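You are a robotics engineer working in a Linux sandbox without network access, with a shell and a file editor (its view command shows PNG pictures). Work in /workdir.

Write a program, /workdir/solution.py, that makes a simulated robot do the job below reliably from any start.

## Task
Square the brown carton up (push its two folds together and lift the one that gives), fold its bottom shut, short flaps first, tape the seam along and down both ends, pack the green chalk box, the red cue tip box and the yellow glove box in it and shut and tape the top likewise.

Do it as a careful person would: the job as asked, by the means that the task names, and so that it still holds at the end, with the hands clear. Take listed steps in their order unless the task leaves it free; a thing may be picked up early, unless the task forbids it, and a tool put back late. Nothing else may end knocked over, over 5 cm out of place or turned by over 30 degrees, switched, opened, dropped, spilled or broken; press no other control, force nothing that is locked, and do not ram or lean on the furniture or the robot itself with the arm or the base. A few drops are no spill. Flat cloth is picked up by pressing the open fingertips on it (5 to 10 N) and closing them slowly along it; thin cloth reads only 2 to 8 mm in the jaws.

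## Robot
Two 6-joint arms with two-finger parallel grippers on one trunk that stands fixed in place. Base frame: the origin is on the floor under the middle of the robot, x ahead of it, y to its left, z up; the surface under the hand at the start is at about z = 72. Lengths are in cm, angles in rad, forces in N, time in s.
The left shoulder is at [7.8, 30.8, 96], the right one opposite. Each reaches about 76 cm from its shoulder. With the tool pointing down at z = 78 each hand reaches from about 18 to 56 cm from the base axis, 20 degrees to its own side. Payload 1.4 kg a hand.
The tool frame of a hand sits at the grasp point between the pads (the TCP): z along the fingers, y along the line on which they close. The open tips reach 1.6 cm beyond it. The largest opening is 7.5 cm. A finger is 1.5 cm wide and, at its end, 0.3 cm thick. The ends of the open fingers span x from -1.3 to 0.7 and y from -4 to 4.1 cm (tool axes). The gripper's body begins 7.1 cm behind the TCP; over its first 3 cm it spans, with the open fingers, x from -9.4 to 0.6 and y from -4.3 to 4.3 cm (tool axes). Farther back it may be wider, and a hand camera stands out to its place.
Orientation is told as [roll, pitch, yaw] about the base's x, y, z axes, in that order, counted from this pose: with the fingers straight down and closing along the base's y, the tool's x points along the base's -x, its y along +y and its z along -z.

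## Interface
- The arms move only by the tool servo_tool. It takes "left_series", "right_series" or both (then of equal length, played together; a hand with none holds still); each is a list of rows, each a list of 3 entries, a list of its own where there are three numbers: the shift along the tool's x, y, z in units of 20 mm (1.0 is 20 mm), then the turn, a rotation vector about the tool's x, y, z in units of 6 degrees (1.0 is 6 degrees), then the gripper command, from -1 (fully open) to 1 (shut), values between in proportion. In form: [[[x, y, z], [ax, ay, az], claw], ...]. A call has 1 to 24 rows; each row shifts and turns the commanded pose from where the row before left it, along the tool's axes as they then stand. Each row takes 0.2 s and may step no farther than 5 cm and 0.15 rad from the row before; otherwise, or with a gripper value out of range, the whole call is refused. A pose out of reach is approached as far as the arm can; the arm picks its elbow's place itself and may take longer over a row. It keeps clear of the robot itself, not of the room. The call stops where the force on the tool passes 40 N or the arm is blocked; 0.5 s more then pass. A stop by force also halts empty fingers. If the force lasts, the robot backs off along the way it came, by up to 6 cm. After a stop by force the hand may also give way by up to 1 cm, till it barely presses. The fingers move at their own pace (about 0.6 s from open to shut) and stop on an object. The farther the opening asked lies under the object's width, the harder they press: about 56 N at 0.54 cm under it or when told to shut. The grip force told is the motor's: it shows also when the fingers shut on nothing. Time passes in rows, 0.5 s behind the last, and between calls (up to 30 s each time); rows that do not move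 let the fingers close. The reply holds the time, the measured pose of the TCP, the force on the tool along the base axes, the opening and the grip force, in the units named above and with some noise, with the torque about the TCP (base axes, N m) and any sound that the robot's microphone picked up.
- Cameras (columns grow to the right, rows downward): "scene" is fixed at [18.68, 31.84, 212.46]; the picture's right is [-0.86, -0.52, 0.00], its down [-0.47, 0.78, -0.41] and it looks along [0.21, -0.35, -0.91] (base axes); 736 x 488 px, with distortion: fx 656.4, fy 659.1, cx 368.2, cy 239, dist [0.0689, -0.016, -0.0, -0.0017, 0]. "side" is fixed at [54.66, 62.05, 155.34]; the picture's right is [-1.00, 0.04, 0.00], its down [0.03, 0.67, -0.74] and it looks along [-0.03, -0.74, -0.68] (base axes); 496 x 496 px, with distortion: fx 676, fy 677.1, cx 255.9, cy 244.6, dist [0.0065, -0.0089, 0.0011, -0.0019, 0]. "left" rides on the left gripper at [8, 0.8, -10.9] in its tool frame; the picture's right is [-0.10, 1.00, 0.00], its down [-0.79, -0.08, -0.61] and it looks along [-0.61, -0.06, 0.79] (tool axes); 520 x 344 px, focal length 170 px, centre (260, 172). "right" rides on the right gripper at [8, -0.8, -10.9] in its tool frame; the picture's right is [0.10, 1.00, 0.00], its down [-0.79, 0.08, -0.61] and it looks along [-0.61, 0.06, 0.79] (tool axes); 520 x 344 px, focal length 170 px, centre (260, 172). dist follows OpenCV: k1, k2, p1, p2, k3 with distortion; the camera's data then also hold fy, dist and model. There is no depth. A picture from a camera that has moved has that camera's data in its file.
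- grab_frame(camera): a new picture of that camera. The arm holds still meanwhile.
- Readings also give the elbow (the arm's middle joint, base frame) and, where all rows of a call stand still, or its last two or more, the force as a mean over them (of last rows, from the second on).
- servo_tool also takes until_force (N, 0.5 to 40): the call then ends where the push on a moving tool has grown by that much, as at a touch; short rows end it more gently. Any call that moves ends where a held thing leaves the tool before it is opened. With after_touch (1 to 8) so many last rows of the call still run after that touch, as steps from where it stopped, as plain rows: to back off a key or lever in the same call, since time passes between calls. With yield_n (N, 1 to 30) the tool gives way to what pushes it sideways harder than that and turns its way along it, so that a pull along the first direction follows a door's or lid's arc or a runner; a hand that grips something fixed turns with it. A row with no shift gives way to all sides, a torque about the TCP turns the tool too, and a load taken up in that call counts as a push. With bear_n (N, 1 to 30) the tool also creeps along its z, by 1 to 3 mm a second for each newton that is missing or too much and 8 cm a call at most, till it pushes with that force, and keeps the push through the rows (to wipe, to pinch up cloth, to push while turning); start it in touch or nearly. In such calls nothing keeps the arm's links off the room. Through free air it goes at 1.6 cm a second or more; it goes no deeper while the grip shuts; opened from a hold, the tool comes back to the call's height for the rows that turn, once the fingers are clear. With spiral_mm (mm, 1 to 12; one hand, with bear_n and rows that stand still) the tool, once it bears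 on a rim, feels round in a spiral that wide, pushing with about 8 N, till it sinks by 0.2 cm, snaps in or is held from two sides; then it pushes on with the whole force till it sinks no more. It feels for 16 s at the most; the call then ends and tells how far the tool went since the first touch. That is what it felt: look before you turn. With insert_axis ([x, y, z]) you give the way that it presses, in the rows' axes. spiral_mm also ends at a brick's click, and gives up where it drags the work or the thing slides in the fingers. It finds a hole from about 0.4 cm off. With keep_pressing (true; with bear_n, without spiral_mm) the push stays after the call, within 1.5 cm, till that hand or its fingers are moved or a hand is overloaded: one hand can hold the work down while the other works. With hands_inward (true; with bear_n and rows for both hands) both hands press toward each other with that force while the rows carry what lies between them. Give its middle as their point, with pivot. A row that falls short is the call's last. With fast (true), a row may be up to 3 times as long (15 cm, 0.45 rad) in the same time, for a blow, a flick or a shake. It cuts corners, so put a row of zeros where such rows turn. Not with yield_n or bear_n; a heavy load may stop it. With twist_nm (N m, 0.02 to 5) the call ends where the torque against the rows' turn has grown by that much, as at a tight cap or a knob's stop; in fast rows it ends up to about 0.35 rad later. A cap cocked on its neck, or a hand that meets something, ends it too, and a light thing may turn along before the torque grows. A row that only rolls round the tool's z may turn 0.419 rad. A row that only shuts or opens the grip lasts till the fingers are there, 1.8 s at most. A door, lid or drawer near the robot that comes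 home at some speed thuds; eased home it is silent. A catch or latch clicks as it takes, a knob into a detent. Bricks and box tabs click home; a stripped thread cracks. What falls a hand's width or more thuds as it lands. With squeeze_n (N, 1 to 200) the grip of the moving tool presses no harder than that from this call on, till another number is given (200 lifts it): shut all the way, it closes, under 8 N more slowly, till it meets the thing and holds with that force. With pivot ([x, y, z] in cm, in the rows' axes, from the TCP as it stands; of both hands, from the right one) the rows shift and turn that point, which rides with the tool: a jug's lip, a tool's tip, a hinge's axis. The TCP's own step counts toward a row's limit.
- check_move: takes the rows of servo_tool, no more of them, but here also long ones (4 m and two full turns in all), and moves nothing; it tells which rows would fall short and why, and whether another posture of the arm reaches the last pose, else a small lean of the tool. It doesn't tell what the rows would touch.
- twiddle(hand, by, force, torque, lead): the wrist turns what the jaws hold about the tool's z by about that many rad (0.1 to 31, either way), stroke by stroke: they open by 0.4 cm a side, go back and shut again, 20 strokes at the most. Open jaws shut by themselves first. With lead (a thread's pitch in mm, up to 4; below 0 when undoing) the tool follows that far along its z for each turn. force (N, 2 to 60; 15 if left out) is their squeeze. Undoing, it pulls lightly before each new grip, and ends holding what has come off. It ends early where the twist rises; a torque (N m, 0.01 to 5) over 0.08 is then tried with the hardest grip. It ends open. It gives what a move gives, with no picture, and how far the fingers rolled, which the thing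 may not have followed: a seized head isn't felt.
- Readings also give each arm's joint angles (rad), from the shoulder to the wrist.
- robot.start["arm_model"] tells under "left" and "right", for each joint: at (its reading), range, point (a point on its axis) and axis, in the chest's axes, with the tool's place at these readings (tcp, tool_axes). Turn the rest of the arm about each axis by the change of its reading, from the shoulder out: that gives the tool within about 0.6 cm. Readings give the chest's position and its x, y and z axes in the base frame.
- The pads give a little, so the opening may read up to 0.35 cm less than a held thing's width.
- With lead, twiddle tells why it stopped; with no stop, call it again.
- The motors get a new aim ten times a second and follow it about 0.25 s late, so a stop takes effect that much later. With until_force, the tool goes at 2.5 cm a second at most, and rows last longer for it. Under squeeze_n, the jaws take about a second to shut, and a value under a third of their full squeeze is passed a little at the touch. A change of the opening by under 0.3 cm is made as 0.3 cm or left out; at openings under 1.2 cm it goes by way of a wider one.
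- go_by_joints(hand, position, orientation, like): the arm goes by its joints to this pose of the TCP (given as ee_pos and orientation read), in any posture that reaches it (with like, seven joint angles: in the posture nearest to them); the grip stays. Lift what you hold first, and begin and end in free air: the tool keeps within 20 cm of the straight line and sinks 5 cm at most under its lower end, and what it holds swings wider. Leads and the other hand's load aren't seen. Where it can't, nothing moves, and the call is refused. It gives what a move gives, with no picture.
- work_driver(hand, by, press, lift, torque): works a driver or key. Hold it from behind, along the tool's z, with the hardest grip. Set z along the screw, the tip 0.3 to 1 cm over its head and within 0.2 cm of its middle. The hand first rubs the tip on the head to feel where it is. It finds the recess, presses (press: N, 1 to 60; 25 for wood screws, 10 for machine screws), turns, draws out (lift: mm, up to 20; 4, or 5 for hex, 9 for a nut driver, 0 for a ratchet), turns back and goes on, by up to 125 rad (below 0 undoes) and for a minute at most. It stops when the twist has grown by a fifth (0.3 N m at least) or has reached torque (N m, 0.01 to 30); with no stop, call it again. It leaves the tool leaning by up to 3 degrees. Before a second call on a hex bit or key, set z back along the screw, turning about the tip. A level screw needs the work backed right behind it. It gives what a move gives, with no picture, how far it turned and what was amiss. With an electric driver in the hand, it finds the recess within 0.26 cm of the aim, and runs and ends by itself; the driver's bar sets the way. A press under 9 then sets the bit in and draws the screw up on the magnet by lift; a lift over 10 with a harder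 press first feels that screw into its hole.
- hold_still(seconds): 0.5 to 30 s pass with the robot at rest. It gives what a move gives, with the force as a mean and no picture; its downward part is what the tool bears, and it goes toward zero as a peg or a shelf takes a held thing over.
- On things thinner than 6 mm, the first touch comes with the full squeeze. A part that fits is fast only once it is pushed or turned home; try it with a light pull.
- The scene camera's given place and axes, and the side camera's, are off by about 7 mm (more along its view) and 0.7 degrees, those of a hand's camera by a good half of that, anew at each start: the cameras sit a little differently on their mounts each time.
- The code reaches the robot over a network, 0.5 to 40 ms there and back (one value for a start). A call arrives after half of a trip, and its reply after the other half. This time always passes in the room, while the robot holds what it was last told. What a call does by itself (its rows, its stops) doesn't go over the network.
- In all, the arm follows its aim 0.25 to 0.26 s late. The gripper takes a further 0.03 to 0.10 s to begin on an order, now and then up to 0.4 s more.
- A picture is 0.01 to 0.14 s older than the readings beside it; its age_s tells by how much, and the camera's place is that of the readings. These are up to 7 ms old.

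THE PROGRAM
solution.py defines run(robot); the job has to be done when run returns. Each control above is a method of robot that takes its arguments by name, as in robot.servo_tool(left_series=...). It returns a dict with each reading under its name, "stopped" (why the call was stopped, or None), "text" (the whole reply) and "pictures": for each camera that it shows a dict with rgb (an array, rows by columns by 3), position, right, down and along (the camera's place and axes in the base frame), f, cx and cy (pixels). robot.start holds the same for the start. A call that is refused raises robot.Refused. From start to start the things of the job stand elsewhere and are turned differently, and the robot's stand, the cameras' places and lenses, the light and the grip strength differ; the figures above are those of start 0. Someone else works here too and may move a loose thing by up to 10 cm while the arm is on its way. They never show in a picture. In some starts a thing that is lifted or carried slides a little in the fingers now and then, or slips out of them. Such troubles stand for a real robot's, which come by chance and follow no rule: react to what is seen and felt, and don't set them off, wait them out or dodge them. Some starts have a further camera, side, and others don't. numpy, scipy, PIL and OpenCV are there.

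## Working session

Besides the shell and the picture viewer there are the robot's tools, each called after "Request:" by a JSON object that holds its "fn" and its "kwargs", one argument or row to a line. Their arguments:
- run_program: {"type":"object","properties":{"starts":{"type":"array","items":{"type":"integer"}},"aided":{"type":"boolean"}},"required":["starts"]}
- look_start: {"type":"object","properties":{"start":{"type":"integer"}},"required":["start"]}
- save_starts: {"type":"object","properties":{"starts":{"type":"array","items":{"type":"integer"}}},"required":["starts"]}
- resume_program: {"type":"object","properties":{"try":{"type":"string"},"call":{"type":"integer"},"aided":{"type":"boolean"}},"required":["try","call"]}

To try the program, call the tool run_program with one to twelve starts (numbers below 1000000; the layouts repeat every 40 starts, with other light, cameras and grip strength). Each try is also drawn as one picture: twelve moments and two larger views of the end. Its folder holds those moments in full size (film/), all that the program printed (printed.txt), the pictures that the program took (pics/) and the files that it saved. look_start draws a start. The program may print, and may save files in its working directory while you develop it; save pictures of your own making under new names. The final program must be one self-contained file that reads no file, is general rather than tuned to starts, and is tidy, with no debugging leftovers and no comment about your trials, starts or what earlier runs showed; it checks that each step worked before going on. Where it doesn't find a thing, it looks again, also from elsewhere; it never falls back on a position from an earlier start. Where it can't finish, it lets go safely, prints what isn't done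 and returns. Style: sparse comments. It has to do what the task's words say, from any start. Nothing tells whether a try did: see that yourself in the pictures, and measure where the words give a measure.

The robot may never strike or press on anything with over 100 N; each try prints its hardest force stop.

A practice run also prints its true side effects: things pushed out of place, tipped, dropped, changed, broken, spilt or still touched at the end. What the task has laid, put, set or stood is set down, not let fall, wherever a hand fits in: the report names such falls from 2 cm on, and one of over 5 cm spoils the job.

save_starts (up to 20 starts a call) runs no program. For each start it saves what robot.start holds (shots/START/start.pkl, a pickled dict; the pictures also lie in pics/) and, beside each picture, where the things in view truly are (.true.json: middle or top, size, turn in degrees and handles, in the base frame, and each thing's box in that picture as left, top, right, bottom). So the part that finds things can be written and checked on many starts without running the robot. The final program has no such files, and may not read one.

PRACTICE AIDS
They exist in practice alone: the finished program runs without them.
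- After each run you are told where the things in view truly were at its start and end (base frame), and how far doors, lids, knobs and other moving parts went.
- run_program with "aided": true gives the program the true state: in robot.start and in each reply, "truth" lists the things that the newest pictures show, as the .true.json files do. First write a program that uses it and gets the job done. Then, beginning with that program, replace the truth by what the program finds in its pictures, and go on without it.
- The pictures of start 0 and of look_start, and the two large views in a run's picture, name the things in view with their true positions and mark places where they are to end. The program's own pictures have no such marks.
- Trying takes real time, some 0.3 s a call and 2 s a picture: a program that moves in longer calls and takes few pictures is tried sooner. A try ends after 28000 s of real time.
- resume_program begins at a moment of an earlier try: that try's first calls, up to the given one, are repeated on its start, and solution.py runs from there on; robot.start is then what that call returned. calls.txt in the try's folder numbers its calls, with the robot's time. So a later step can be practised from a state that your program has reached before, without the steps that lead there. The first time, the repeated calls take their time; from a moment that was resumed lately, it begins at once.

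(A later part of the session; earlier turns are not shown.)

Request:
{"fn": "run_program", "kwargs": {
  "starts": [120,121,122,123,124,125,126,127,128,129,130,131],
  "aided": true
}}

```text
start 120: the program ran to its end; ended at 1177 s after 624 calls; force stops 0; side effects: none; picture: runs/110_start120/film.png
truly, at the start (base frame, cm): brown carton middle [50.3, -22.5, 72.2], turned -154.0 degrees; green chalk box middle [42.4, 1.7, 73.4], turned 29.0 degrees; brown carton inside top [48.4, -18.5, 79.8], turned -154.0 degrees; red cue tip box middle [56.1, 2.3, 73.5], turned -144.0 degrees; yellow glove box middle [68.5, -4.1, 73.7], turned -32.0 degrees; brown carton back wall middle [36.8, -29.0, 73.1], turned to 178.0 degrees (shut 90.0, open 0.0); brown carton back bottom flap middle [33.0, -21.0, 73.1], turned to 0.0 degrees (shut 90.0, open 0.0); brown carton right bottom flap middle [30.0, -22.9, 72.4], turned to -0.0 degrees (shut 90.0, open 0.0); brown carton back top flap middle [40.7, -37.0, 73.1], turned to 0.0 degrees (shut 90.0, open 0.0); brown carton front bottom flap middle [46.5, -14.5, 72.2], turned to 0.0 degrees (shut 90.0, open 0.0); brown carton left wall middle [53.5, -21.0, 72.8], turned to 2.0 degrees (shut 90.0, open 0.0); brown carton left bottom flap middle [49.8, -13.3, 72.8], turned to 0.0 degrees (shut 90.0, open 0.0); brown carton front top flap middle [54.2, -30.5, 72.2], turned to 0.0 degrees (shut 90.0, open 0.0); brown carton left top flap middle [57.2, -28.6, 72.8], turned to 0.0 degrees (shut 90.0, open 0.0); red tape gun middle [17.5, -49.2, 74.9], turned -21.0 degrees; carton leaflet middle [72.9, -39.4, 85.3], turned -140.0 degrees
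truly, at the end (base frame, cm): brown carton middle [45.0, -7.7, 77.2], turned -27.0 degrees; green chalk box middle [42.2, -11.4, 74.1], turned -28.0 degrees; brown carton inside top [41.5, -14.5, 72.8], turned -27.0 degrees; red cue tip box middle [42.8, -18.3, 74.1], turned 155.0 degrees; yellow glove box middle [42.5, -15.1, 77.3], turned -119.0 degrees; brown carton back top flap middle [40.3, -18.2, 82.3], turned to 90.3 degrees (shut 90.0, open 0.0); brown carton back wall middle [38.6, -21.6, 77.2], turned to 92.5 degrees (shut 90.0, open 0.0); brown carton right top flap middle [48.3, -18.1, 81.9], turned to 90.3 degrees (shut 90.0, open 0.0); brown carton left top flap middle [35.3, -11.1, 81.7], turned to 93.3 degrees (shut 90.0, open 0.0); brown carton front top flap middle [43.2, -11.1, 82.3], turned to 90.3 degrees (shut 90.0, open 0.0); brown carton left wall middle [31.8, -9.6, 77.2], turned to 87.5 degrees (shut 90.0, open 0.0); brown carton right wall middle [51.7, -19.7, 77.2], turned to 87.5 degrees (shut 90.0, open 0.0); brown carton back bottom flap middle [40.3, -18.2, 72.2], turned to 90.0 degrees (shut 90.0, open 0.0); red tape gun middle [17.7, -48.4, 74.9], turned -28.0 degrees; brown carton left bottom flap middle [35.3, -11.1, 72.5], turned to 89.7 degrees (shut 90.0, open 0.0); brown carton front bottom flap middle [43.2, -11.1, 72.2], turned to 90.0 degrees (shut 90.0, open 0.0)
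truly, parts that move: brown carton back wall turns from 90 (shut) to 0 (open) degrees: 178 at the start, 45 to 178 on the way, 92.5 at the end; brown carton back bottom flap turns from 90 (shut) to 0 (open) degrees: 0 at the start, -2.3 to 90.3 on the way, 90 at the end; brown carton right bottom flap turns from 90 (shut) to 0 (open) degrees: -0 at the start, -2.5 to 151.4 on the way, 89.7 at the end; brown carton back top flap turns from 90 (shut) to 0 (open) degrees: 0 at the start, -2.8 to 90.3 on the way, 90.3 at the end; brown carton front bottom flap turns from 90 (shut) to 0 (open) degrees: 0 at the start, -1.2 to 90.4 on the way, 90 at the end; brown carton left wall turns from 90 (shut) to 0 (open) degrees: 2 at the start, 2 to 135 on the way, 87.5 at the end; brown carton left bottom flap turns from 90 (shut) to 0 (open) degrees: 0 at the start, 0 to 156 on the way, 89.7 at the end; brown carton front top flap turns from 90 (shut) to 0 (open) degrees: 0 at the start, 0 to 90.4 on the way, 90.3 at the end
END t1177

start 121: the program ran to its end; ended at 1682 s after 1018 calls; force stops 0; side effects: none; picture: runs/110_start121/film.png
truly, at the start (base frame, cm): brown carton middle [45.4, -18.8, 72.2], turned -119.0 degrees; green chalk box middle [56.8, 6.6, 73.4], turned -8.0 degrees; brown carton inside top [41.5, -16.7, 79.8], turned -119.0 degrees; red cue tip box middle [64.3, -4.2, 73.5], turned -147.0 degrees; yellow glove box middle [75.7, -15.9, 73.7], turned 136.0 degrees; brown carton back bottom flap middle [30.5, -27.7, 73.1], turned to 0.0 degrees (shut 90.0, open 0.0); brown carton back wall middle [38.3, -32.0, 73.1], turned to 178.0 degrees (shut 90.0, open 0.0); brown carton front bottom flap middle [37.6, -14.6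, 72.2], turned to 0.0 degrees (shut 90.0, open 0.0); brown carton left bottom flap middle [39.6, -11.7, 72.8], turned to 0.0 degrees (shut 90.0, open 0.0); red tape gun middle [22.0, -46.0, 74.9], turned -46.0 degrees; brown carton back top flap middle [46.1, -36.2, 73.1], turned to 0.0 degrees (shut 90.0, open 0.0); brown carton left wall middle [47.1, -15.7, 72.8], turned to 2.0 degrees (shut 90.0, open 0.0); brown carton front top flap middle [53.2, -23.1, 72.2], turned to 0.0 degrees (shut 90.0, open 0.0); brown carton left top flap middle [54.6, -19.8, 72.8], turned to 0.0 degrees (shut 90.0, open 0.0)
truly, at the end (base frame, cm): brown carton middle [38.8, -17.0, 77.3], turned 132.0 degrees; green chalk box middle [48.0, -10.6, 74.0], turned -44.0 degrees; brown carton inside top [44.5, -11.8, 72.8], turned 132.0 degrees; red cue tip box middle [43.8, -14.9, 75.1], turned 143.0 degrees; yellow glove box middle [44.9, -10.4, 78.5], turned -140.0 degrees; brown carton front top flap middle [38.7, -17.0, 86.1], turned to -1.4 degrees (shut 90.0, open 0.0); red tape gun middle [36.0, -41.0, 74.9], turned -64.0 degrees; brown carton left top flap middle [49.2, -17.3, 83.0], turned to 73.5 degrees (shut 90.0, open 0.0); brown carton left wall middle [51.7, -19.9, 77.2], turned to 87.4 degrees (shut 90.0, open 0.0); brown carton right top flap middle [39.4, -6.0, 82.1], turned to 87.2 degrees (shut 90.0, open 0.0); brown carton back top flap middle [49.8, -6.1, 86.1], turned to -1.6 degrees (shut 90.0, open 0.0); brown carton right wall middle [36.8, -3.3, 77.2], turned to 87.4 degrees (shut 90.0, open 0.0); brown carton front bottom flap middle [41.6, -14.4, 72.2], turned to 89.9 degrees (shut 90.0, open 0.0); brown carton left bottom flap middle [49.1, -17.2, 72.6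], turned to 89.7 degrees (shut 90.0, open 0.0); carton leaflet middle [61.1, -54.1, 85.3], turned -149.0 degrees; brown carton back wall middle [49.7, -6.2, 77.2], turned to 92.6 degrees (shut 90.0, open 0.0)
truly, parts that move: brown carton back bottom flap turns from 90 (shut) to 0 (open) degrees: 0 at the start, 0 to 90.5 on the way, 89.9 at the end; brown carton back wall turns from 90 (shut) to 0 (open) degrees: 178 at the start, 45 to 178 on the way, 92.6 at the end; brown carton front bottom flap turns from 90 (shut) to 0 (open) degrees: 0 at the start, -3.3 to 90.4 on the way, 89.9 at the end; brown carton left bottom flap turns from 90 (shut) to 0 (open) degrees: 0 at the start, -1.1 to 151.9 on the way, 89.7 at the end; brown carton back top flap turns from 90 (shut) to 0 (open) degrees: 0 at the start, -10.4 to 22 on the way, -1.6 at the end; brown carton left wall turns from 90 (shut) to 0 (open) degrees: 2 at the start, 2 to 135 on the way, 87.4 at the end; brown carton front top flap turns from 90 (shut) to 0 (open) degrees: 0 at the start, -11.6 to 4.5 on the way, -1.4 at the end; brown carton left top flap turns from 90 (shut) to 0 (open) degrees: 0 at the start, 0 to 122.9 on the way, 73.5 at the end
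Trouble: the arms have no room for it
Trouble: the arms have no room for it
Trouble: a flap does not go down
Trouble: a flap does not go down
Trouble: the fingers do not get over an end wall
Trouble: the fingers do not get over an end wall
Trouble: the fingers do not get over an end wall
Trouble: the fingers do not get over an end wall
Trouble: the fingers do not get over an end wall
STOPPED folding its top shut : the fingers do not get over an end wall t1677

start 122: the program ran to its end; ended at 1423 s after 764 calls; force stops 0; side effects: none; picture: runs/110_start122/film.png
truly, at the start (base frame, cm): brown carton middle [49.1, -1.1, 72.2], turned -135.0 degrees; green chalk box middle [50.1, 25.5, 73.4], turned 30.0 degrees; brown carton inside top [46.0, 2.1, 79.8], turned -135.0 degrees; red cue tip box middle [65.9, 17.1, 73.5], turned -142.0 degrees; yellow glove box middle [70.9, 5.9, 73.7], turned -83.0 degrees; brown carton back bottom flap middle [32.3, -5.4, 73.1], turned to 0.0 degrees (shut 90.0, open 0.0); brown carton back wall middle [38.5, -11.7, 73.1], turned to 178.0 degrees (shut 90.0, open 0.0); brown carton left bottom flap middle [45.6, 7.4, 72.8], turned to 0.0 degrees (shut 90.0, open 0.0); brown carton front bottom flap middle [42.9, 5.2, 72.2], turned to 0.0 degrees (shut 90.0, open 0.0); brown carton back top flap middle [44.8, -17.9, 73.1], turned to 0.0 degrees (shut 90.0, open 0.0); red tape gun middle [19.7, -24.6, 74.9], turned -45.0 degrees; brown carton left wall middle [51.6, 1.4, 72.8], turned to 2.0 degrees (shut 90.0, open 0.0); brown carton front top flap middle [55.4, -7.3, 72.2], turned to 0.0 degrees (shut 90.0, open 0.0); brown carton left top flap middle [57.6, -4.6, 72.8], turned to 0.0 degrees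 (shut 90.0, open 0.0); carton leaflet middle [67.8, -30.3, 85.3], turned -135.0 degrees
truly, at the end (base frame, cm): brown carton middle [46.9, 0.1, 77.2], turned -44.0 degrees; green chalk box middle [46.2, -5.5, 74.1], turned -41.0 degrees; brown carton inside top [41.6, -5.4, 72.8], turned -44.0 degrees; red cue tip box middle [41.8, -10.1, 74.2], turned 136.0 degrees; yellow glove box middle [40.9, -5.5, 77.1], turned 48.0 degrees; brown carton left top flap middle [36.6, -0.4, 81.7], turned to 93.8 degrees (shut 90.0, open 0.0); red tape gun middle [19.6, -24.7, 74.9], turned -43.0 degrees; brown carton left wall middle [33.7, 2.2, 77.2], turned to 87.8 degrees (shut 90.0, open 0.0); brown carton back top flap middle [39.3, -8.6, 82.3], turned to 90.3 degrees (shut 90.0, open 0.0); brown carton front top flap middle [44.3, -2.6, 82.3], turned to 90.3 degrees (shut 90.0, open 0.0); brown carton back wall middle [36.6, -11.3, 77.2], turned to 92.2 degrees (shut 90.0, open 0.0); brown carton right top flap middle [47.0, -10.8, 81.9], turned to 90.0 degrees (shut 90.0, open 0.0); brown carton right wall middle [49.8, -13.4, 77.2], turned to 87.8 degrees (shut 90.0, open 0.0); brown carton left bottom flap middle [36.6, -0.4, 72.5], turned to 89.7 degrees (shut 90.0, open 0.0); brown carton back bottom flap middle [39.3, -8.6, 72.2], turned to 90.0 degrees (shut 90.0, open 0.0); brown carton front bottom flap middle [44.3, -2.6, 72.2], turned to 90.0 degrees (shut 90.0, open 0.0)
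truly, parts that move: brown carton back bottom flap turns from 90 (shut) to 0 (open) degrees: 0 at the start, -1.7 to 90.3 on the way, 90 at the end; brown carton back wall turns from 90 (shut) to 0 (open) degrees: 178 at the start, 45 to 178 on the way, 92.2 at the end; brown carton left bottom flap turns from 90 (shut) to 0 (open) degrees: 0 at the start, 0 to 153.4 on the way, 89.7 at the end; brown carton front bottom flap turns from 90 (shut) to 0 (open) degrees: 0 at the start, -0.8 to 90.4 on the way, 90 at the end; brown carton back top flap turns from 90 (shut) to 0 (open) degrees: 0 at the start, -2.7 to 90.3 on the way, 90.3 at the end; brown carton left wall turns from 90 (shut) to 0 (open) degrees: 2 at the start, 2 to 135 on the way, 87.8 at the end; brown carton front top flap turns from 90 (shut) to 0 (open) degrees: 0 at the start, -0.2 to 90.3 on the way, 90.3 at the end; brown carton left top flap turns from 90 (shut) to 0 (open) degrees: 0 at the start, -2.3 to 156.4 on the way, 93.8 at the end
Trouble: a flap does not go down
END t1423

start 123: the program ran to its end; ended at 1322 s after 720 calls; force stops 0; side effects: none; picture: runs/110_start123/film.png
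truly, at the start (base frame, cm): brown carton middle [43.2, -15.0, 72.2], turned -128.0 degrees; green chalk box middle [35.1, 9.1, 73.4], turned 68.0 degrees; brown carton inside top [39.7, -12.3, 79.8], turned -128.0 degrees; red cue tip box middle [50.9, 2.1, 73.5], turned 148.0 degrees; yellow glove box middle [65.2, -8.0, 73.7], turned 109.0 degrees; brown carton back wall middle [33.9, -26.8, 73.1], turned to 178.0 degrees (shut 90.0, open 0.0); brown carton back bottom flap middle [26.9, -21.3, 73.1], turned to 0.0 degrees (shut 90.0, open 0.0); brown carton back top flap middle [40.8, -32.3, 73.1], turned to 0.0 degrees (shut 90.0, open 0.0); brown carton front bottom flap middle [36.2, -9.5, 72.2], turned to 0.0 degrees (shut 90.0, open 0.0); brown carton left wall middle [45.4, -12.3, 72.8], turned to 2.0 degrees (shut 90.0, open 0.0); brown carton front top flap middle [50.2, -20.6, 72.2], turned to 0.0 degrees (shut 90.0, open 0.0); brown carton left bottom flap middle [38.7, -7.0, 72.8], turned to 0.0 degrees (shut 90.0, open 0.0); brown carton left top flap middle [52.0, -17.6, 72.8], turned to 0.0 degrees (shut 90.0, open 0.0); carton leaflet middle [55.9, -42.1, 85.3], turned -136.0 degrees; red tape gun middle [15.5, -43.2, 74.9], turned -37.0 degrees
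truly, at the end (base frame, cm): brown carton middle [47.5, 1.1, 77.2], turned -39.0 degrees; green chalk box middle [44.9, -3.1, 74.1], turned 143.0 degrees; brown carton inside top [42.7, -4.8, 72.8], turned -39.0 degrees; red cue tip box middle [42.5, -9.2, 74.1], turned 140.0 degrees; yellow glove box middle [43.3, -5.0, 77.3], turned -127.0 degrees; brown carton left top flap middle [37.3, -0.2, 81.7], turned to 93.6 degrees (shut 90.0, open 0.0); brown carton front top flap middle [45.1, -1.8, 82.3], turned to 90.3 degrees (shut 90.0, open 0.0); brown carton left wall middle [34.2, 2.1, 77.2], turned to 87.8 degrees (shut 90.0, open 0.0); brown carton back top flap middle [40.7, -8.2, 82.3], turned to 90.3 degrees (shut 90.0, open 0.0); red tape gun middle [17.6, -42.7, 74.9], turned -45.0 degrees; brown carton back wall middle [38.2, -11.1, 77.2], turned to 92.2 degrees (shut 90.0, open 0.0); brown carton right top flap middle [48.5, -9.8, 81.9], turned to 90.2 degrees (shut 90.0, open 0.0); carton leaflet middle [56.7, -43.2, 85.3], turned -136.0 degrees; brown carton left bottom flap middle [37.3, -0.2, 72.5], turned to 89.7 degrees (shut 90.0, open 0.0); brown carton right wall middle [51.5, -12.1, 77.2], turned to 87.8 degrees (shut 90.0, open 0.0); brown carton front bottom flap middle [45.1, -1.8, 72.2], turned to 90.0 degrees (shut 90.0, open 0.0)
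truly, parts that move: brown carton back wall turns from 90 (shut) to 0 (open) degrees: 178 at the start, 45 to 178 on the way, 92.2 at the end; brown carton back bottom flap turns from 90 (shut) to 0 (open) degrees: 0 at the start, -2.1 to 90.4 on the way, 90 at the end; brown carton back top flap turns from 90 (shut) to 0 (open) degrees: 0 at the start, -4.8 to 90.3 on the way, 90.3 at the end; brown carton front bottom flap turns from 90 (shut) to 0 (open) degrees: 0 at the start, -1.4 to 90.5 on the way, 90 at the end; brown carton left wall turns from 90 (shut) to 0 (open) degrees: 2 at the start, 2 to 135 on the way, 87.8 at the end; brown carton front top flap turns from 90 (shut) to 0 (open) degrees: 0 at the start, 0 to 90.3 on the way, 90.3 at the end; brown carton left bottom flap turns from 90 (shut) to 0 (open) degrees: 0 at the start, 0 to 158 on the way, 89.7 at the end; brown carton left top flap turns from 90 (shut) to 0 (open) degrees: 0 at the start, -1.5 to 156.1 on the way, 93.6 at the end
END t1322

start 124: the program ran to its end; ended at 1351 s after 708 calls; force stops 0; side effects: none; picture: runs/110_start124/film.png
truly, at the start (base frame, cm): brown carton middle [47.6, -15.5, 72.2], turned -171.0 degrees; green chalk box middle [51.6, 8.4, 73.4], turned 63.0 degrees; brown carton inside top [46.8, -11.1, 79.8], turned -171.0 degrees; red cue tip box middle [38.6, 3.3, 73.5], turned -133.0 degrees; yellow glove box middle [68.5, -5.9, 73.7], turned -96.0 degrees; brown carton back wall middle [32.8, -17.9, 73.1], turned to 178.0 degrees (shut 90.0, open 0.0); brown carton back top flap middle [34.2, -26.6, 73.1], turned to 0.0 degrees (shut 90.0, open 0.0); brown carton back bottom flap middle [31.3, -9.1, 73.1], turned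 to 0.0 degrees (shut 90.0, open 0.0); brown carton right bottom flap middle [27.9, -10.1, 72.4], turned to -0.0 degrees (shut 90.0, open 0.0); brown carton front top flap middle [49.0, -24.2, 72.2], turned to 0.0 degrees (shut 90.0, open 0.0); brown carton left top flap middle [52.4, -23.3, 72.8], turned to 0.0 degrees (shut 90.0, open 0.0); brown carton left wall middle [51.0, -14.9, 72.8], turned to 2.0 degrees (shut 90.0, open 0.0); brown carton front bottom flap middle [46.1, -6.7, 72.2], turned to 0.0 degrees (shut 90.0, open 0.0); brown carton left bottom flap middle [49.7, -6.5, 72.8], turned to 0.0 degrees (shut 90.0, open 0.0); red tape gun middle [18.0, -47.7, 74.9], turned -64.0 degrees; carton leaflet middle [62.3, -40.7, 85.3], turned -140.0 degrees
truly, at the end (base frame, cm): brown carton middle [47.0, -1.8, 77.2], turned -45.0 degrees; green chalk box middle [45.7, -6.4, 74.0], turned -40.0 degrees; brown carton inside top [41.5, -7.1, 72.8], turned -45.0 degrees; red cue tip box middle [41.6, -11.2, 74.1], turned -42.0 degrees; yellow glove box middle [41.5, -6.9, 77.1], turned -134.0 degrees; brown carton back top flap middle [39.2, -10.2, 82.3], turned to 90.3 degrees (shut 90.0, open 0.0); brown carton left top flap middle [36.6, -2.0, 81.9], turned to 90.9 degrees (shut 90.0, open 0.0); brown carton right top flap middle [46.8, -12.7, 81.9], turned to 90.0 degrees (shut 90.0, open 0.0); brown carton back wall middle [36.4, -12.9, 77.2], turned to 92.1 degrees (shut 90.0, open 0.0); brown carton left wall middle [33.9, 0.6, 77.2], turned to 87.9 degrees (shut 90.0, open 0.0); brown carton front top flap middle [44.3, -4.4, 82.3], turned to 89.7 degrees (shut 90.0, open 0.0); red tape gun middle [18.0, -47.5, 74.9], turned -51.0 degrees; brown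 carton right wall middle [49.6, -15.3, 77.2], turned to 87.9 degrees (shut 90.0, open 0.0); brown carton left bottom flap middle [36.6, -2.0, 72.5], turned to 89.7 degrees (shut 90.0, open 0.0); brown carton back bottom flap middle [39.2, -10.2, 72.2], turned to 90.0 degrees (shut 90.0, open 0.0); brown carton right bottom flap middle [46.8, -12.7, 72.5], turned to 89.7 degrees (shut 90.0, open 0.0)
truly, parts that move: brown carton back wall turns from 90 (shut) to 0 (open) degrees: 178 at the start, 45 to 178 on the way, 92.1 at the end; brown carton back top flap turns from 90 (shut) to 0 (open) degrees: 0 at the start, -3.8 to 90.3 on the way, 90.3 at the end; brown carton back bottom flap turns from 90 (shut) to 0 (open) degrees: 0 at the start, -3.6 to 90.4 on the way, 90 at the end; brown carton right bottom flap turns from 90 (shut) to 0 (open) degrees: -0 at the start, -1.7 to 151.6 on the way, 89.7 at the end; brown carton front top flap turns from 90 (shut) to 0 (open) degrees: 0 at the start, 0 to 90.3 on the way, 89.7 at the end; brown carton left top flap turns from 90 (shut) to 0 (open) degrees: 0 at the start, -2.4 to 153.5 on the way, 90.9 at the end; brown carton left wall turns from 90 (shut) to 0 (open) degrees: 2 at the start, 2 to 135 on the way, 87.9 at the end; brown carton front bottom flap turns from 90 (shut) to 0 (open) degrees: 0 at the start, -1.1 to 90.3 on the way, 90 at the end
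END t1351

start 125: the program ran to its end; ended at 1362 s after 735 calls; force stops 0; side effects: none; picture: runs/110_start125/film.png
truly, at the start (base frame, cm): brown carton middle [38.3, -12.5, 72.2], turned -145.0 degrees; green chalk box middle [32.5, 7.2, 73.4], turned -132.0 degrees; brown carton inside top [35.8, -8.9, 79.8], turned -145.0 degrees; red cue tip box middle [45.1, 17.3, 73.5], turned -35.0 degrees; yellow glove box middle [58.0, 2.6, 73.7], turned 37.0 degrees; brown carton left wall middle [41.2, -10.5, 72.8], turned to 2.0 degrees (shut 90.0, open 0.0); brown carton front top flap middle [43.4, -19.8, 72.2], turned to 0.0 degrees (shut 90.0, open 0.0); brown carton left top flap middle [46.1, -17.5, 72.8], turned to 0.0 degrees (shut 90.0, open 0.0); brown carton back wall middle [26.1, -21.1, 73.1], turned to 178.0 degrees (shut 90.0, open 0.0); brown carton left bottom flap middle [36.3, -3.6, 72.8], turned to 0.0 degrees (shut 90.0, open 0.0); brown carton front bottom flap middle [33.2, -5.3, 72.2], turned to 0.0 degrees (shut 90.0, open 0.0); brown carton back top flap middle [31.2, -28.4, 73.1], turned to 0.0 degrees (shut 90.0, open 0.0); brown carton back bottom flap middle [21.0, -13.9, 73.1], turned to 0.0 degrees (shut 90.0, open 0.0); carton leaflet middle [56.7, -29.1, 85.3], turned -137.0 degrees; red tape gun middle [18.0, -41.7, 74.9], turned -48.0 degrees
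truly, at the end (base frame, cm): brown carton middle [35.9, -7.7, 77.2], turned 138.0 degrees; green chalk box middle [42.8, 0.1, 74.1], turned 137.0 degrees; brown carton inside top [41.1, -1.9, 72.8], turned 138.0 degrees; red cue tip box middle [41.0, -6.2, 74.2], turned -40.0 degrees; yellow glove box middle [41.3, -1.4, 77.3], turned 47.0 degrees; brown carton right top flap middle [35.5, 3.2, 81.7], turned to 93.1 degrees (shut 90.0, open 0.0); brown carton back top flap middle [43.3, 1.2, 82.3], turned to 90.4 degrees (shut 90.0, open 0.0); brown carton right wall middle [32.6, 5.7, 77.2], turned to 88.2 degrees (shut 90.0, open 0.0); brown carton front top flap middle [38.5, -4.8, 82.3], turned to 90.3 degrees (shut 90.0, open 0.0); brown carton back wall middle [45.9, 4.1, 77.2], turned to 91.8 degrees (shut 90.0, open 0.0); red tape gun middle [18.3, -41.3, 74.9], turned -51.0 degrees; carton leaflet middle [56.8, -29.2, 85.3], turned -138.0 degrees; brown carton left top flap middle [46.3, -6.8, 81.8], turned to 91.0 degrees (shut 90.0, open 0.0); brown carton back bottom flap middle [43.3, 1.2, 72.2], turned to 90.0 degrees (shut 90.0, open 0.0); brown carton left wall middle [49.2, -9.3, 77.2], turned to 88.2 degrees (shut 90.0, open 0.0); brown carton front bottom flap middle [38.5, -4.8, 72.2], turned to 90.0 degrees (shut 90.0, open 0.0)
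truly, parts that move: brown carton left wall turns from 90 (shut) to 0 (open) degrees: 2 at the start, 2 to 135 on the way, 88.2 at the end; brown carton front top flap turns from 90 (shut) to 0 (open) degrees: 0 at the start, -1.8 to 90.4 on the way, 90.3 at the end; brown carton left top flap turns from 90 (shut) to 0 (open) degrees: 0 at the start, -0.3 to 144.1 on the way, 91 at the end; brown carton back wall turns from 90 (shut) to 0 (open) degrees: 178 at the start, 45 to 178 on the way, 91.8 at the end; brown carton left bottom flap turns from 90 (shut) to 0 (open) degrees: 0 at the start, -1.7 to 156.2 on the way, 89.7 at the end; brown carton front bottom flap turns from 90 (shut) to 0 (open) degrees: 0 at the start, -0.3 to 90.4 on the way, 90 at the end; brown carton back top flap turns from 90 (shut) to 0 (open) degrees: 0 at the start, 0 to 90.4 on the way, 90.4 at the end; brown carton back bottom flap turns from 90 (shut) to 0 (open) degrees: 0 at the start, 0 to 90.4 on the way, 90 at the end
END t1362

start 126: the program ran to its end; ended at 1299 s after 687 calls; force stops 0; side effects: none; picture: runs/110_start126/film.png
truly, at the start (base frame, cm): brown carton middle [38.7, -17.7, 72.2], turned -162.0 degrees; green chalk box middle [47.8, 13.8, 73.4], turned 133.0 degrees; brown carton inside top [37.3, -13.5, 79.8], turned -162.0 degrees; red cue tip box middle [56.5, 6.7, 73.5], turned -156.0 degrees; yellow glove box middle [60.5, -6.3, 73.7], turned -53.0 degrees; brown carton back wall middle [24.4, -22.3, 73.1], turned to 178.0 degrees (shut 90.0, open 0.0); brown carton back top flap middle [27.2, -30.8, 73.1], turned to 0.0 degrees (shut 90.0, open 0.0); brown carton left wall middle [42.0, -16.6, 72.8], turned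 to 2.0 degrees (shut 90.0, open 0.0); brown carton front top flap middle [41.4, -26.1, 72.2], turned to 0.0 degrees (shut 90.0, open 0.0); brown carton left top flap middle [44.7, -24.7, 72.8], turned to 0.0 degrees (shut 90.0, open 0.0); brown carton back bottom flap middle [21.7, -13.9, 73.1], turned to 0.0 degrees (shut 90.0, open 0.0); brown carton front bottom flap middle [35.9, -9.2, 72.2], turned to 0.0 degrees (shut 90.0, open 0.0); brown carton left bottom flap middle [39.4, -8.5, 72.8], turned to 0.0 degrees (shut 90.0, open 0.0); red tape gun middle [15.9, -45.0, 74.9], turned -41.0 degrees; carton leaflet middle [62.0, -42.8, 85.3], turned -130.0 degrees
truly, at the end (base frame, cm): brown carton middle [37.3, -12.7, 77.2], turned 137.0 degrees; green chalk box middle [46.3, -6.2, 74.0], turned 140.0 degrees; brown carton inside top [42.6, -7.1, 72.8], turned 137.0 degrees; red cue tip box middle [42.4, -11.2, 74.2], turned 137.0 degrees; yellow glove box middle [42.1, -6.8, 77.1], turned -130.0 degrees; brown carton right top flap middle [37.1, -1.8, 81.8], turned to 91.9 degrees (shut 90.0, open 0.0); brown carton front top flap middle [39.9, -9.9, 82.3], turned to 90.3 degrees (shut 90.0, open 0.0); brown carton right wall middle [34.3, 0.8, 77.2], turned to 88.3 degrees (shut 90.0, open 0.0); brown carton left top flap middle [47.7, -12.0, 81.9], turned to 90.4 degrees (shut 90.0, open 0.0); brown carton back top flap middle [44.9, -4.0, 82.3], turned to 90.3 degrees (shut 90.0, open 0.0); red tape gun middle [17.9, -44.7, 74.9], turned -49.0 degrees; brown carton back wall middle [47.5, -1.2, 77.2], turned to 91.7 degrees (shut 90.0, open 0.0); brown carton left wall middle [50.6, -14.6, 77.2], turned to 88.3 degrees (shut 90.0, open 0.0); carton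 leaflet middle [62.0, -42.8, 85.3], turned -130.0 degrees; brown carton front bottom flap middle [39.9, -9.9, 72.2], turned to 90.0 degrees (shut 90.0, open 0.0); brown carton left bottom flap middle [47.7, -12.0, 72.5], turned to 89.7 degrees (shut 90.0, open 0.0)
truly, parts that move: brown carton back wall turns from 90 (shut) to 0 (open) degrees: 178 at the start, 45 to 178 on the way, 91.7 at the end; brown carton back top flap turns from 90 (shut) to 0 (open) degrees: 0 at the start, -1.1 to 90.4 on the way, 90.3 at the end; brown carton left wall turns from 90 (shut) to 0 (open) degrees: 2 at the start, 2 to 135 on the way, 88.3 at the end; brown carton front top flap turns from 90 (shut) to 0 (open) degrees: 0 at the start, 0 to 90.3 on the way, 90.3 at the end; brown carton left top flap turns from 90 (shut) to 0 (open) degrees: 0 at the start, -0.1 to 144.2 on the way, 90.4 at the end; brown carton back bottom flap turns from 90 (shut) to 0 (open) degrees: 0 at the start, -1.4 to 90.3 on the way, 90 at the end; brown carton front bottom flap turns from 90 (shut) to 0 (open) degrees: 0 at the start, -3.1 to 90 on the way, 90 at the end; brown carton left bottom flap turns from 90 (shut) to 0 (open) degrees: 0 at the start, -1 to 151 on the way, 89.7 at the end
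END t1299

start 127: the program ran to its end; ended at 1341 s after 712 calls; force stops 1, the hardest at 40 N; side effects: none; picture: runs/110_start127/film.png
truly, at the start (base frame, cm): brown carton middle [39.1, -14.1, 72.2], turned -128.0 degrees; green chalk box middle [48.7, 9.6, 73.4], turned -119.0 degrees; brown carton inside top [35.6, -11.4, 79.8], turned -128.0 degrees; red cue tip box middle [57.5, -3.0, 73.5], turned -124.0 degrees; yellow glove box middle [69.7, -10.5, 73.7], turned 77.0 degrees; brown carton left bottom flap middle [34.6, -6.1, 72.8], turned to 0.0 degrees (shut 90.0, open 0.0); brown carton back bottom flap middle [22.9, -20.4, 73.1], turned to 0.0 degrees (shut 90.0, open 0.0); brown carton back wall middle [29.8, -25.9, 73.1], turned to 178.0 degrees (shut 90.0, open 0.0); brown carton front bottom flap middle [32.1, -8.6, 72.2], turned to 0.0 degrees (shut 90.0, open 0.0); brown carton left wall middle [41.3, -11.4, 72.8], turned to 2.0 degrees (shut 90.0, open 0.0); brown carton back top flap middle [36.8, -31.4, 73.1], turned to 0.0 degrees (shut 90.0, open 0.0); brown carton front top flap middle [46.1, -19.6, 72.2], turned to 0.0 degrees (shut 90.0, open 0.0); brown carton left top flap middle [48.0, -16.6, 72.8], turned to 0.0 degrees (shut 90.0, open 0.0); red tape gun middle [22.8, -48.4, 74.9], turned -53.0 degrees
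truly, at the end (base frame, cm): brown carton middle [37.7, -13.2, 77.2], turned 137.0 degrees; green chalk box middle [46.1, -6.5, 74.0], turned 142.0 degrees; brown carton inside top [43.0, -7.6, 72.8], turned 137.0 degrees; red cue tip box middle [42.2, -11.2, 74.1], turned 138.0 degrees; yellow glove box middle [43.1, -6.9, 77.2], turned 46.0 degrees; brown carton front top flap middle [40.3, -10.4, 82.3], turned to 90.3 degrees (shut 90.0, open 0.0); brown carton right top flap middle [37.5, -2.2, 81.7], turned to 93.9 degrees (shut 90.0, open 0.0); brown carton left top flap middle [48.0, -12.6, 81.9], turned to 90.2 degrees (shut 90.0, open 0.0); brown carton right wall middle [34.6, 0.3, 77.2], turned to 87.4 degrees (shut 90.0, open 0.0); brown carton back top flap middle [45.1, -4.4, 82.3], turned to 90.3 degrees (shut 90.0, open 0.0); red tape gun middle [23.6, -48.4, 74.9], turned -65.0 degrees; brown carton left wall middle [50.9, -15.1, 77.2], turned to 87.4 degrees (shut 90.0, open 0.0); brown carton back wall middle [47.8, -1.6, 77.2], turned to 92.6 degrees (shut 90.0, open 0.0); brown carton front bottom flap middle [40.3, -10.4, 72.2], turned to 90.0 degrees (shut 90.0, open 0.0); brown carton left bottom flap middle [48.0, -12.6, 72.5], turned to 89.7 degrees (shut 90.0, open 0.0); brown carton back bottom flap middle [45.1, -4.4, 72.2], turned to 90.0 degrees (shut 90.0, open 0.0)
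truly, parts that move: brown carton left bottom flap turns from 90 (shut) to 0 (open) degrees: 0 at the start, -2.8 to 157.7 on the way, 89.7 at the end; brown carton back bottom flap turns from 90 (shut) to 0 (open) degrees: 0 at the start, -0.9 to 90.4 on the way, 90 at the end; brown carton back wall turns from 90 (shut) to 0 (open) degrees: 178 at the start, 45 to 178 on the way, 92.6 at the end; brown carton front bottom flap turns from 90 (shut) to 0 (open) degrees: 0 at the start, 0 to 90.4 on the way, 90 at the end; brown carton left wall turns from 90 (shut) to 0 (open) degrees: 2 at the start, 2 to 135 on the way, 87.4 at the end; brown carton back top flap turns from 90 (shut) to 0 (open) degrees: 0 at the start, 0 to 90.3 on the way, 90.3 at the end; brown carton front top flap turns from 90 (shut) to 0 (open) degrees: 0 at the start, -1.7 to 90.3 on the way, 90.3 at the end; brown carton left top flap turns from 90 (shut) to 0 (open) degrees: 0 at the start, 0 to 146.7 on the way, 90.2 at the end
Trouble: the folds do not give
Trouble: stopped in row 16 (left hand): the arm was blocked (hand on something outside); the commanded pose is now the measured one
END t1340

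start 128: the program ran to its end; ended at 1394 s after 780 calls; force stops 0; side effects: none; picture: runs/110_start128/film.png
truly, at the start (base frame, cm): brown carton middle [39.7, -12.9, 72.2], turned -150.0 degrees; green chalk box middle [38.7, 6.9, 73.4], turned 43.0 degrees; brown carton inside top [37.5, -9.1, 79.8], turned -150.0 degrees; red cue tip box middle [54.0, 7.0, 73.5], turned 141.0 degrees; yellow glove box middle [64.6, -3.4, 73.7], turned -45.0 degrees; brown carton back wall middle [26.7, -20.4, 73.1], turned to 178.0 degrees (shut 90.0, open 0.0); brown carton back top flap middle [31.1, -28.1, 73.1], turned to 0.0 degrees (shut 90.0, open 0.0); brown carton left bottom flap middle [38.6, -3.8, 72.8], turned to 0.0 degrees (shut 90.0, open 0.0); brown carton front bottom flap middle [35.3, -5.2, 72.2], turned to 0.0 degrees (shut 90.0, open 0.0); brown carton front top flap middle [44.1, -20.7, 72.2], turned to 0.0 degrees (shut 90.0, open 0.0); brown carton back bottom flap middle [22.3, -12.6, 73.1], turned to 0.0 degrees (shut 90.0, open 0.0); brown carton left wall middle [42.8, -11.2, 72.8], turned to 2.0 degrees (shut 90.0, open 0.0); brown carton left top flap middle [47.0, -18.6, 72.8], turned to 0.0 degrees (shut 90.0, open 0.0); red tape gun middle [15.6, -36.4, 74.9], turned -53.0 degrees; carton leaflet middle [52.5, -45.0, 85.3], turned -137.0 degrees
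truly, at the end (base frame, cm): brown carton middle [32.9, 2.8, 77.2], turned -20.0 degrees; green chalk box middle [31.4, -1.8, 74.1], turned -20.0 degrees; brown carton inside top [30.3, -4.4, 72.8], turned -20.0 degrees; red cue tip box middle [31.8, -9.9, 74.2], turned 160.0 degrees; yellow glove box middle [29.6, -3.8, 77.3], turned 71.0 degrees; brown carton front top flap middle [31.7, -0.8, 82.3], turned to 90.2 degrees (shut 90.0, open 0.0); brown carton back top flap middle [29.6, -8.2, 82.3], turned to 90.2 degrees (shut 90.0, open 0.0); red tape gun middle [17.1, -36.2, 74.9], turned -57.0 degrees; brown carton left top flap middle [23.7, -1.9, 81.8], turned to 91.9 degrees (shut 90.0, open 0.0); brown carton back wall middle [28.3, -11.8, 77.3], turned to 92.2 degrees (shut 90.0, open 0.0); brown carton right top flap middle [37.5, -7.1, 81.9], turned to 89.9 degrees (shut 90.0, open 0.0); carton leaflet middle [52.6, -45.1, 85.3], turned -137.0 degrees; brown carton left wall middle [20.1, -0.7, 77.3], turned to 87.8 degrees (shut 90.0, open 0.0); brown carton right wall middle [41.1, -8.3, 77.3], turned to 87.8 degrees (shut 90.0, open 0.0); brown carton front bottom flap middle [31.7, -0.8, 72.2], turned to 89.9 degrees (shut 90.0, open 0.0); brown carton back bottom flap middle [29.6, -8.3, 72.2], turned to 89.9 degrees (shut 90.0, open 0.0)
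truly, parts that move: brown carton back wall turns from 90 (shut) to 0 (open) degrees: 178 at the start, 45 to 178 on the way, 92.2 at the end; brown carton back top flap turns from 90 (shut) to 0 (open) degrees: 0 at the start, -8.2 to 90.3 on the way, 90.2 at the end; brown carton left bottom flap turns from 90 (shut) to 0 (open) degrees: 0 at the start, 0 to 152 on the way, 89.7 at the end; brown carton front bottom flap turns from 90 (shut) to 0 (open) degrees: 0 at the start, -1.3 to 90.4 on the way, 89.9 at the end; brown carton front top flap turns from 90 (shut) to 0 (open) degrees: 0 at the start, 0 to 90.4 on the way, 90.2 at the end; brown carton back bottom flap turns from 90 (shut) to 0 (open) degrees: 0 at the start, -0.5 to 90.4 on the way, 89.9 at the end; brown carton left wall turns from 90 (shut) to 0 (open) degrees: 2 at the start, 2 to 135 on the way, 87.8 at the end; brown carton left top flap turns from 90 (shut) to 0 (open) degrees: 0 at the start, -1.5 to 154.8 on the way, 91.9 at the end
END t1394

start 129: the program ran to its end; ended at 1251 s after 675 calls; force stops 0; side effects: none; picture: runs/110_start129/film.png
truly, at the start (base frame, cm): brown carton middle [33.9, -9.4, 72.2], turned -118.0 degrees; green chalk box middle [40.8, 8.0, 73.4], turned -42.0 degrees; brown carton inside top [30.0, -7.3, 79.8], turned -118.0 degrees; red cue tip box middle [50.2, 14.4, 73.5], turned -81.0 degrees; yellow glove box middle [60.1, -1.4, 73.7], turned 89.0 degrees; brown carton back top flap middle [34.8, -26.8, 73.1], turned to 0.0 degrees (shut 90.0, open 0.0); brown carton back wall middle [27.0, -22.7, 73.1], turned to 178.0 degrees (shut 90.0, open 0.0); brown carton front top flap middle [41.8, -13.5, 72.2],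 turned to 0.0 degrees (shut 90.0, open 0.0); brown carton left bottom flap middle [28.0, -2.4, 72.8], turned to 0.0 degrees (shut 90.0, open 0.0); brown carton left top flap middle [43.1, -10.2, 72.8], turned to 0.0 degrees (shut 90.0, open 0.0); brown carton left wall middle [35.5, -6.3, 72.8], turned to 2.0 degrees (shut 90.0, open 0.0); brown carton back bottom flap middle [19.1, -18.6, 73.1], turned to 0.0 degrees (shut 90.0, open 0.0); brown carton front bottom flap middle [26.0, -5.3, 72.2], turned to 0.0 degrees (shut 90.0, open 0.0); carton leaflet middle [56.7, -34.4, 85.3], turned -142.0 degrees; red tape gun middle [16.6, -47.3, 74.9], turned -46.0 degrees
truly, at the end (base frame, cm): brown carton middle [36.3, -11.2, 77.2], turned 137.0 degrees; green chalk box middle [43.9, -4.3, 74.1], turned -42.0 degrees; brown carton inside top [41.5, -5.6, 72.8], turned 137.0 degrees; red cue tip box middle [40.1, -9.2, 74.1], turned -40.0 degrees; yellow glove box middle [40.7, -6.1, 77.3], turned -132.0 degrees; brown carton right top flap middle [36.0, -0.3, 81.8], turned to 91.9 degrees (shut 90.0, open 0.0); brown carton front top flap middle [38.9, -8.4, 82.3], turned to 90.3 degrees (shut 90.0, open 0.0); brown carton right wall middle [33.1, 2.2, 77.2], turned to 87.4 degrees (shut 90.0, open 0.0); brown carton back top flap middle [43.7, -2.3, 82.3], turned to 90.1 degrees (shut 90.0, open 0.0); brown carton left top flap middle [46.6, -10.5, 81.8], turned to 92.1 degrees (shut 90.0, open 0.0); carton leaflet middle [57.0, -34.7, 85.3], turned -141.0 degrees; brown carton back wall middle [46.3, 0.5, 77.2], turned to 92.6 degrees (shut 90.0, open 0.0); red tape gun middle [17.2, -46.7, 74.9], turned -44.0 degrees; brown carton left wall middle [49.5, -13.0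, 77.2], turned to 87.4 degrees (shut 90.0, open 0.0); brown carton front bottom flap middle [38.9, -8.4, 72.2], turned to 90.0 degrees (shut 90.0, open 0.0); brown carton left bottom flap middle [46.6, -10.5, 72.5], turned to 89.7 degrees (shut 90.0, open 0.0)
truly, parts that move: brown carton back top flap turns from 90 (shut) to 0 (open) degrees: 0 at the start, -1.6 to 90.4 on the way, 90.1 at the end; brown carton back wall turns from 90 (shut) to 0 (open) degrees: 178 at the start, 45 to 178 on the way, 92.6 at the end; brown carton front top flap turns from 90 (shut) to 0 (open) degrees: 0 at the start, -0.5 to 90.4 on the way, 90.3 at the end; brown carton left bottom flap turns from 90 (shut) to 0 (open) degrees: 0 at the start, -2.1 to 152.3 on the way, 89.7 at the end; brown carton left top flap turns from 90 (shut) to 0 (open) degrees: 0 at the start, 0 to 155.5 on the way, 92.1 at the end; brown carton left wall turns from 90 (shut) to 0 (open) degrees: 2 at the start, 2 to 135 on the way, 87.4 at the end; brown carton back bottom flap turns from 90 (shut) to 0 (open) degrees: 0 at the start, -1.4 to 90.4 on the way, 90 at the end; brown carton front bottom flap turns from 90 (shut) to 0 (open) degrees: 0 at the start, -3.1 to 90.4 on the way, 90 at the end
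END t1250

start 130: the program ran to its end; ended at 310 s after 165 calls; force stops 0; side effects: none; picture: runs/110_start130/film.png
truly, at the start (base frame, cm): brown carton middle [50.4, -13.1, 72.2], turned -128.0 degrees; green chalk box middle [60.7, 7.2, 73.4], turned 60.0 degrees; brown carton inside top [46.8, -10.4, 79.8], turned -128.0 degrees; red cue tip box middle [54.9, 15.9, 73.5], turned -138.0 degrees; yellow glove box middle [68.1, -2.9, 73.7], turned 166.0 degrees; brown carton back bottom flap middle [34.1, -19.4, 73.1], turned to 0.0 degrees (shut 90.0, open 0.0); brown carton right bottom flap middle [32.2, -22.4, 72.4], turned to -0.0 degrees (shut 90.0, open 0.0); brown carton back wall middle [41.1, -24.9, 73.1], turned to 178.0 degrees (shut 90.0, open 0.0); brown carton front bottom flap middle [43.4, -7.6, 72.2], turned to 0.0 degrees (shut 90.0, open 0.0); brown carton left bottom flap middle [45.8, -5.1, 72.8], turned to 0.0 degrees (shut 90.0, open 0.0); brown carton back top flap middle [48.1, -30.4, 73.1], turned to 0.0 degrees (shut 90.0, open 0.0); brown carton left wall middle [52.5, -10.4, 72.8], turned to 2.0 degrees (shut 90.0, open 0.0); red tape gun middle [28.0, -43.5, 74.9], turned -37.0 degrees; brown carton front top flap middle [57.3, -18.6, 72.2], turned to 0.0 degrees (shut 90.0, open 0.0); brown carton left top flap middle [59.2, -15.6, 72.8], turned to 0.0 degrees (shut 90.0, open 0.0)
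truly, at the end (base frame, cm): brown carton middle [37.5, -25.4, 87.5], turned 159.0 degrees; green chalk box middle [60.7, 7.2, 73.4], turned 60.0 degrees; brown carton inside top [35.9, -29.5, 79.8], turned 159.0 degrees; red cue tip box middle [54.9, 15.9, 73.5], turned -138.0 degrees; yellow glove box middle [68.1, -2.9, 73.7], turned 166.0 degrees; brown carton front bottom flap middle [34.3, -33.7, 87.6], turned to -1.0 degrees (shut 90.0, open 0.0); brown carton right bottom flap middle [23.6, -29.2, 79.9], turned to 1.1 degrees (shut 90.0, open 0.0); red tape gun middle [28.0, -43.5, 74.9], turned -37.0 degrees; brown carton right wall middle [26.5, -21.3, 79.8], turned to 86.2 degrees (shut 90.0, open 0.0); brown carton right top flap middle [29.5, -13.3, 79.9], turned to -0.0 degrees (shut 90.0, open 0.0); brown carton front top flap middle [40.6, -17.0, 87.4], turned to 1.1 degrees (shut 90.0, open 0.0); brown carton left bottom flap middle [44.5, -37.1, 79.8], turned to -0.0 degrees (shut 90.0, open 0.0); brown carton back bottom flap middle [33.4, -33.3, 72.2], turned to 0.7 degrees (shut 90.0, open 0.0); white collar middle [3.9, -54.8, 72.9], turned -135.0 degrees; cracked collar middle [11.0, -61.9, 72.9], turned -135.0 degrees; brown carton left wall middle [47.5, -29.1, 79.8], turned to 86.2 degrees (shut 90.0, open 0.0)
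truly, parts that move: brown carton back bottom flap turns from 90 (shut) to 0 (open) degrees: 0 at the start, -0.5 to 0.7 on the way, 0.7 at the end; brown carton right bottom flap turns from 90 (shut) to 0 (open) degrees: -0 at the start, -0.7 to 1.5 on the way, 1.1 at the end; brown carton back wall turns from 90 (shut) to 0 (open) degrees: 178 at the start, 45 to 178 on the way, 93.8 at the end; brown carton front bottom flap turns from 90 (shut) to 0 (open) degrees: 0 at the start, -1.3 to 0 on the way, -1 at the end; brown carton left bottom flap turns from 90 (shut) to 0 (open) degrees: 0 at the start, 0 to 0 on the way, -0 at the end; brown carton back top flap turns from 90 (shut) to 0 (open) degrees: 0 at the start, -6.5 to 1.3 on the way, 1.3 at the end; brown carton left wall turns from 90 (shut) to 0 (open) degrees: 2 at the start, 2 to 135 on the way, 86.2 at the end; brown carton front top flap turns from 90 (shut) to 0 (open) degrees: 0 at the start, 0 to 1.8 on the way, 1.1 at the end
Trouble: stopped in row 15 (right hand): the arm was blocked; the commanded pose is now the measured one
Trouble: the arms have no room for it
Trouble: the arms have no room for it
STOPPED standing it up : the arms have no room for it t305

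start 131: the program did not end by itself; ended at 89 s after 54 calls; force stops 0; side effects: none; picture: runs/110_start131/film.png
truly, at the start (base frame, cm): brown carton middle [42.1, -15.2, 72.2], turned -135.0 degrees; green chalk box middle [47.4, 15.3, 73.4], turned -54.0 degrees; brown carton inside top [38.9, -12.0, 79.8], turned -135.0 degrees; red cue tip box middle [55.6, 9.1, 73.5], turned 52.0 degrees; yellow glove box middle [67.4, -4.5, 73.7], turned -157.0 degrees; brown carton back bottom flap middle [25.2, -19.5, 73.1], turned to 0.0 degrees (shut 90.0, open 0.0); brown carton back wall middle [31.5, -25.8, 73.1], turned to 178.0 degrees (shut 90.0, open 0.0); brown carton front bottom flap middle [35.8, -8.9, 72.2], turned to 0.0 degrees (shut 90.0, open 0.0); brown carton left bottom flap middle [38.6, -6.7, 72.8], turned to 0.0 degrees (shut 90.0, open 0.0); brown carton left wall middle [44.6, -12.7, 72.8], turned to 2.0 degrees (shut 90.0, open 0.0); brown carton back top flap middle [37.8, -32.1, 73.1], turned to 0.0 degrees (shut 90.0, open 0.0); brown carton front top flap middle [48.4, -21.5, 72.2], turned to 0.0 degrees (shut 90.0, open 0.0); brown carton left top flap middle [50.6, -18.7, 72.8], turned to 0.0 degrees (shut 90.0, open 0.0); red tape gun middle [12.6, -38.8, 74.9], turned -45.0 degrees
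truly, at the end (base frame, cm): brown carton middle [42.1, -15.2, 72.2], turned -135.0 degrees; green chalk box middle [47.4, 15.3, 73.4], turned -54.0 degrees; brown carton inside top [38.9, -12.0, 79.8], turned -135.0 degrees; red cue tip box middle [55.6, 9.1, 73.5], turned 52.0 degrees; yellow glove box middle [67.4, -4.5, 73.7], turned -157.0 degrees; brown carton back wall middle [31.5, -25.8, 73.1], turned to 178.0 degrees (shut 90.0, open 0.0); brown carton back top flap middle [37.8, -32.1, 73.1], turned to 0.0 degrees (shut 90.0, open 0.0); brown carton back bottom flap middle [25.2, -19.5, 73.1], turned to 0.0 degrees (shut 90.0, open 0.0); brown carton right bottom flap middle [23.0, -22.3, 72.4], turned to -0.0 degrees (shut 90.0, open 0.0); red tape gun middle [12.6, -38.8, 74.9], turned -45.0 degrees; brown carton front top flap middle [48.4, -21.5, 72.2], turned to 0.0 degrees (shut 90.0, open 0.0); brown carton left wall middle [44.6, -12.7, 72.8], turned to 2.0 degrees (shut 90.0, open 0.0); brown carton left top flap middle [50.6, -18.7, 72.8], turned to 0.0 degrees (shut 90.0, open 0.0); carton leaflet middle [60.7, -44.5, 85.3], turned -135.0 degrees; brown carton front bottom flap middle [35.8, -8.9, 72.2], turned to 0.0 degrees (shut 90.0, open 0.0); brown carton left bottom flap middle [38.6, -6.7, 72.8], turned to 0.0 degrees (shut 90.0, open 0.0)
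truly, parts that move: brown carton back bottom flap turns from 90 (shut) to 0 (open) degrees: 0 at the start, 0 to 0 on the way, 0 at the end; brown carton back wall turns from 90 (shut) to 0 (open) degrees: 178 at the start, 178 to 178 on the way, 178 at the end; brown carton front bottom flap turns from 90 (shut) to 0 (open) degrees: 0 at the start, 0 to 0 on the way, 0 at the end; brown carton left bottom flap turns from 90 (shut) to 0 (open) degrees: 0 at the start, 0 to 0 on the way, 0 at the end; brown carton left wall turns from 90 (shut) to 0 (open) degrees: 2 at the start, 2 to 2 on the way, 2 at the end; brown carton back top flap turns from 90 (shut) to 0 (open) degrees: 0 at the start, 0 to 0 on the way, 0 at the end; brown carton front top flap turns from 90 (shut) to 0 (open) degrees: 0 at the start, 0 to 0 on the way, 0 at the end; brown carton left top flap turns from 90 (shut) to 0 (open) degrees: 0 at the start, 0 to 0 on the way, 0 at the end
```

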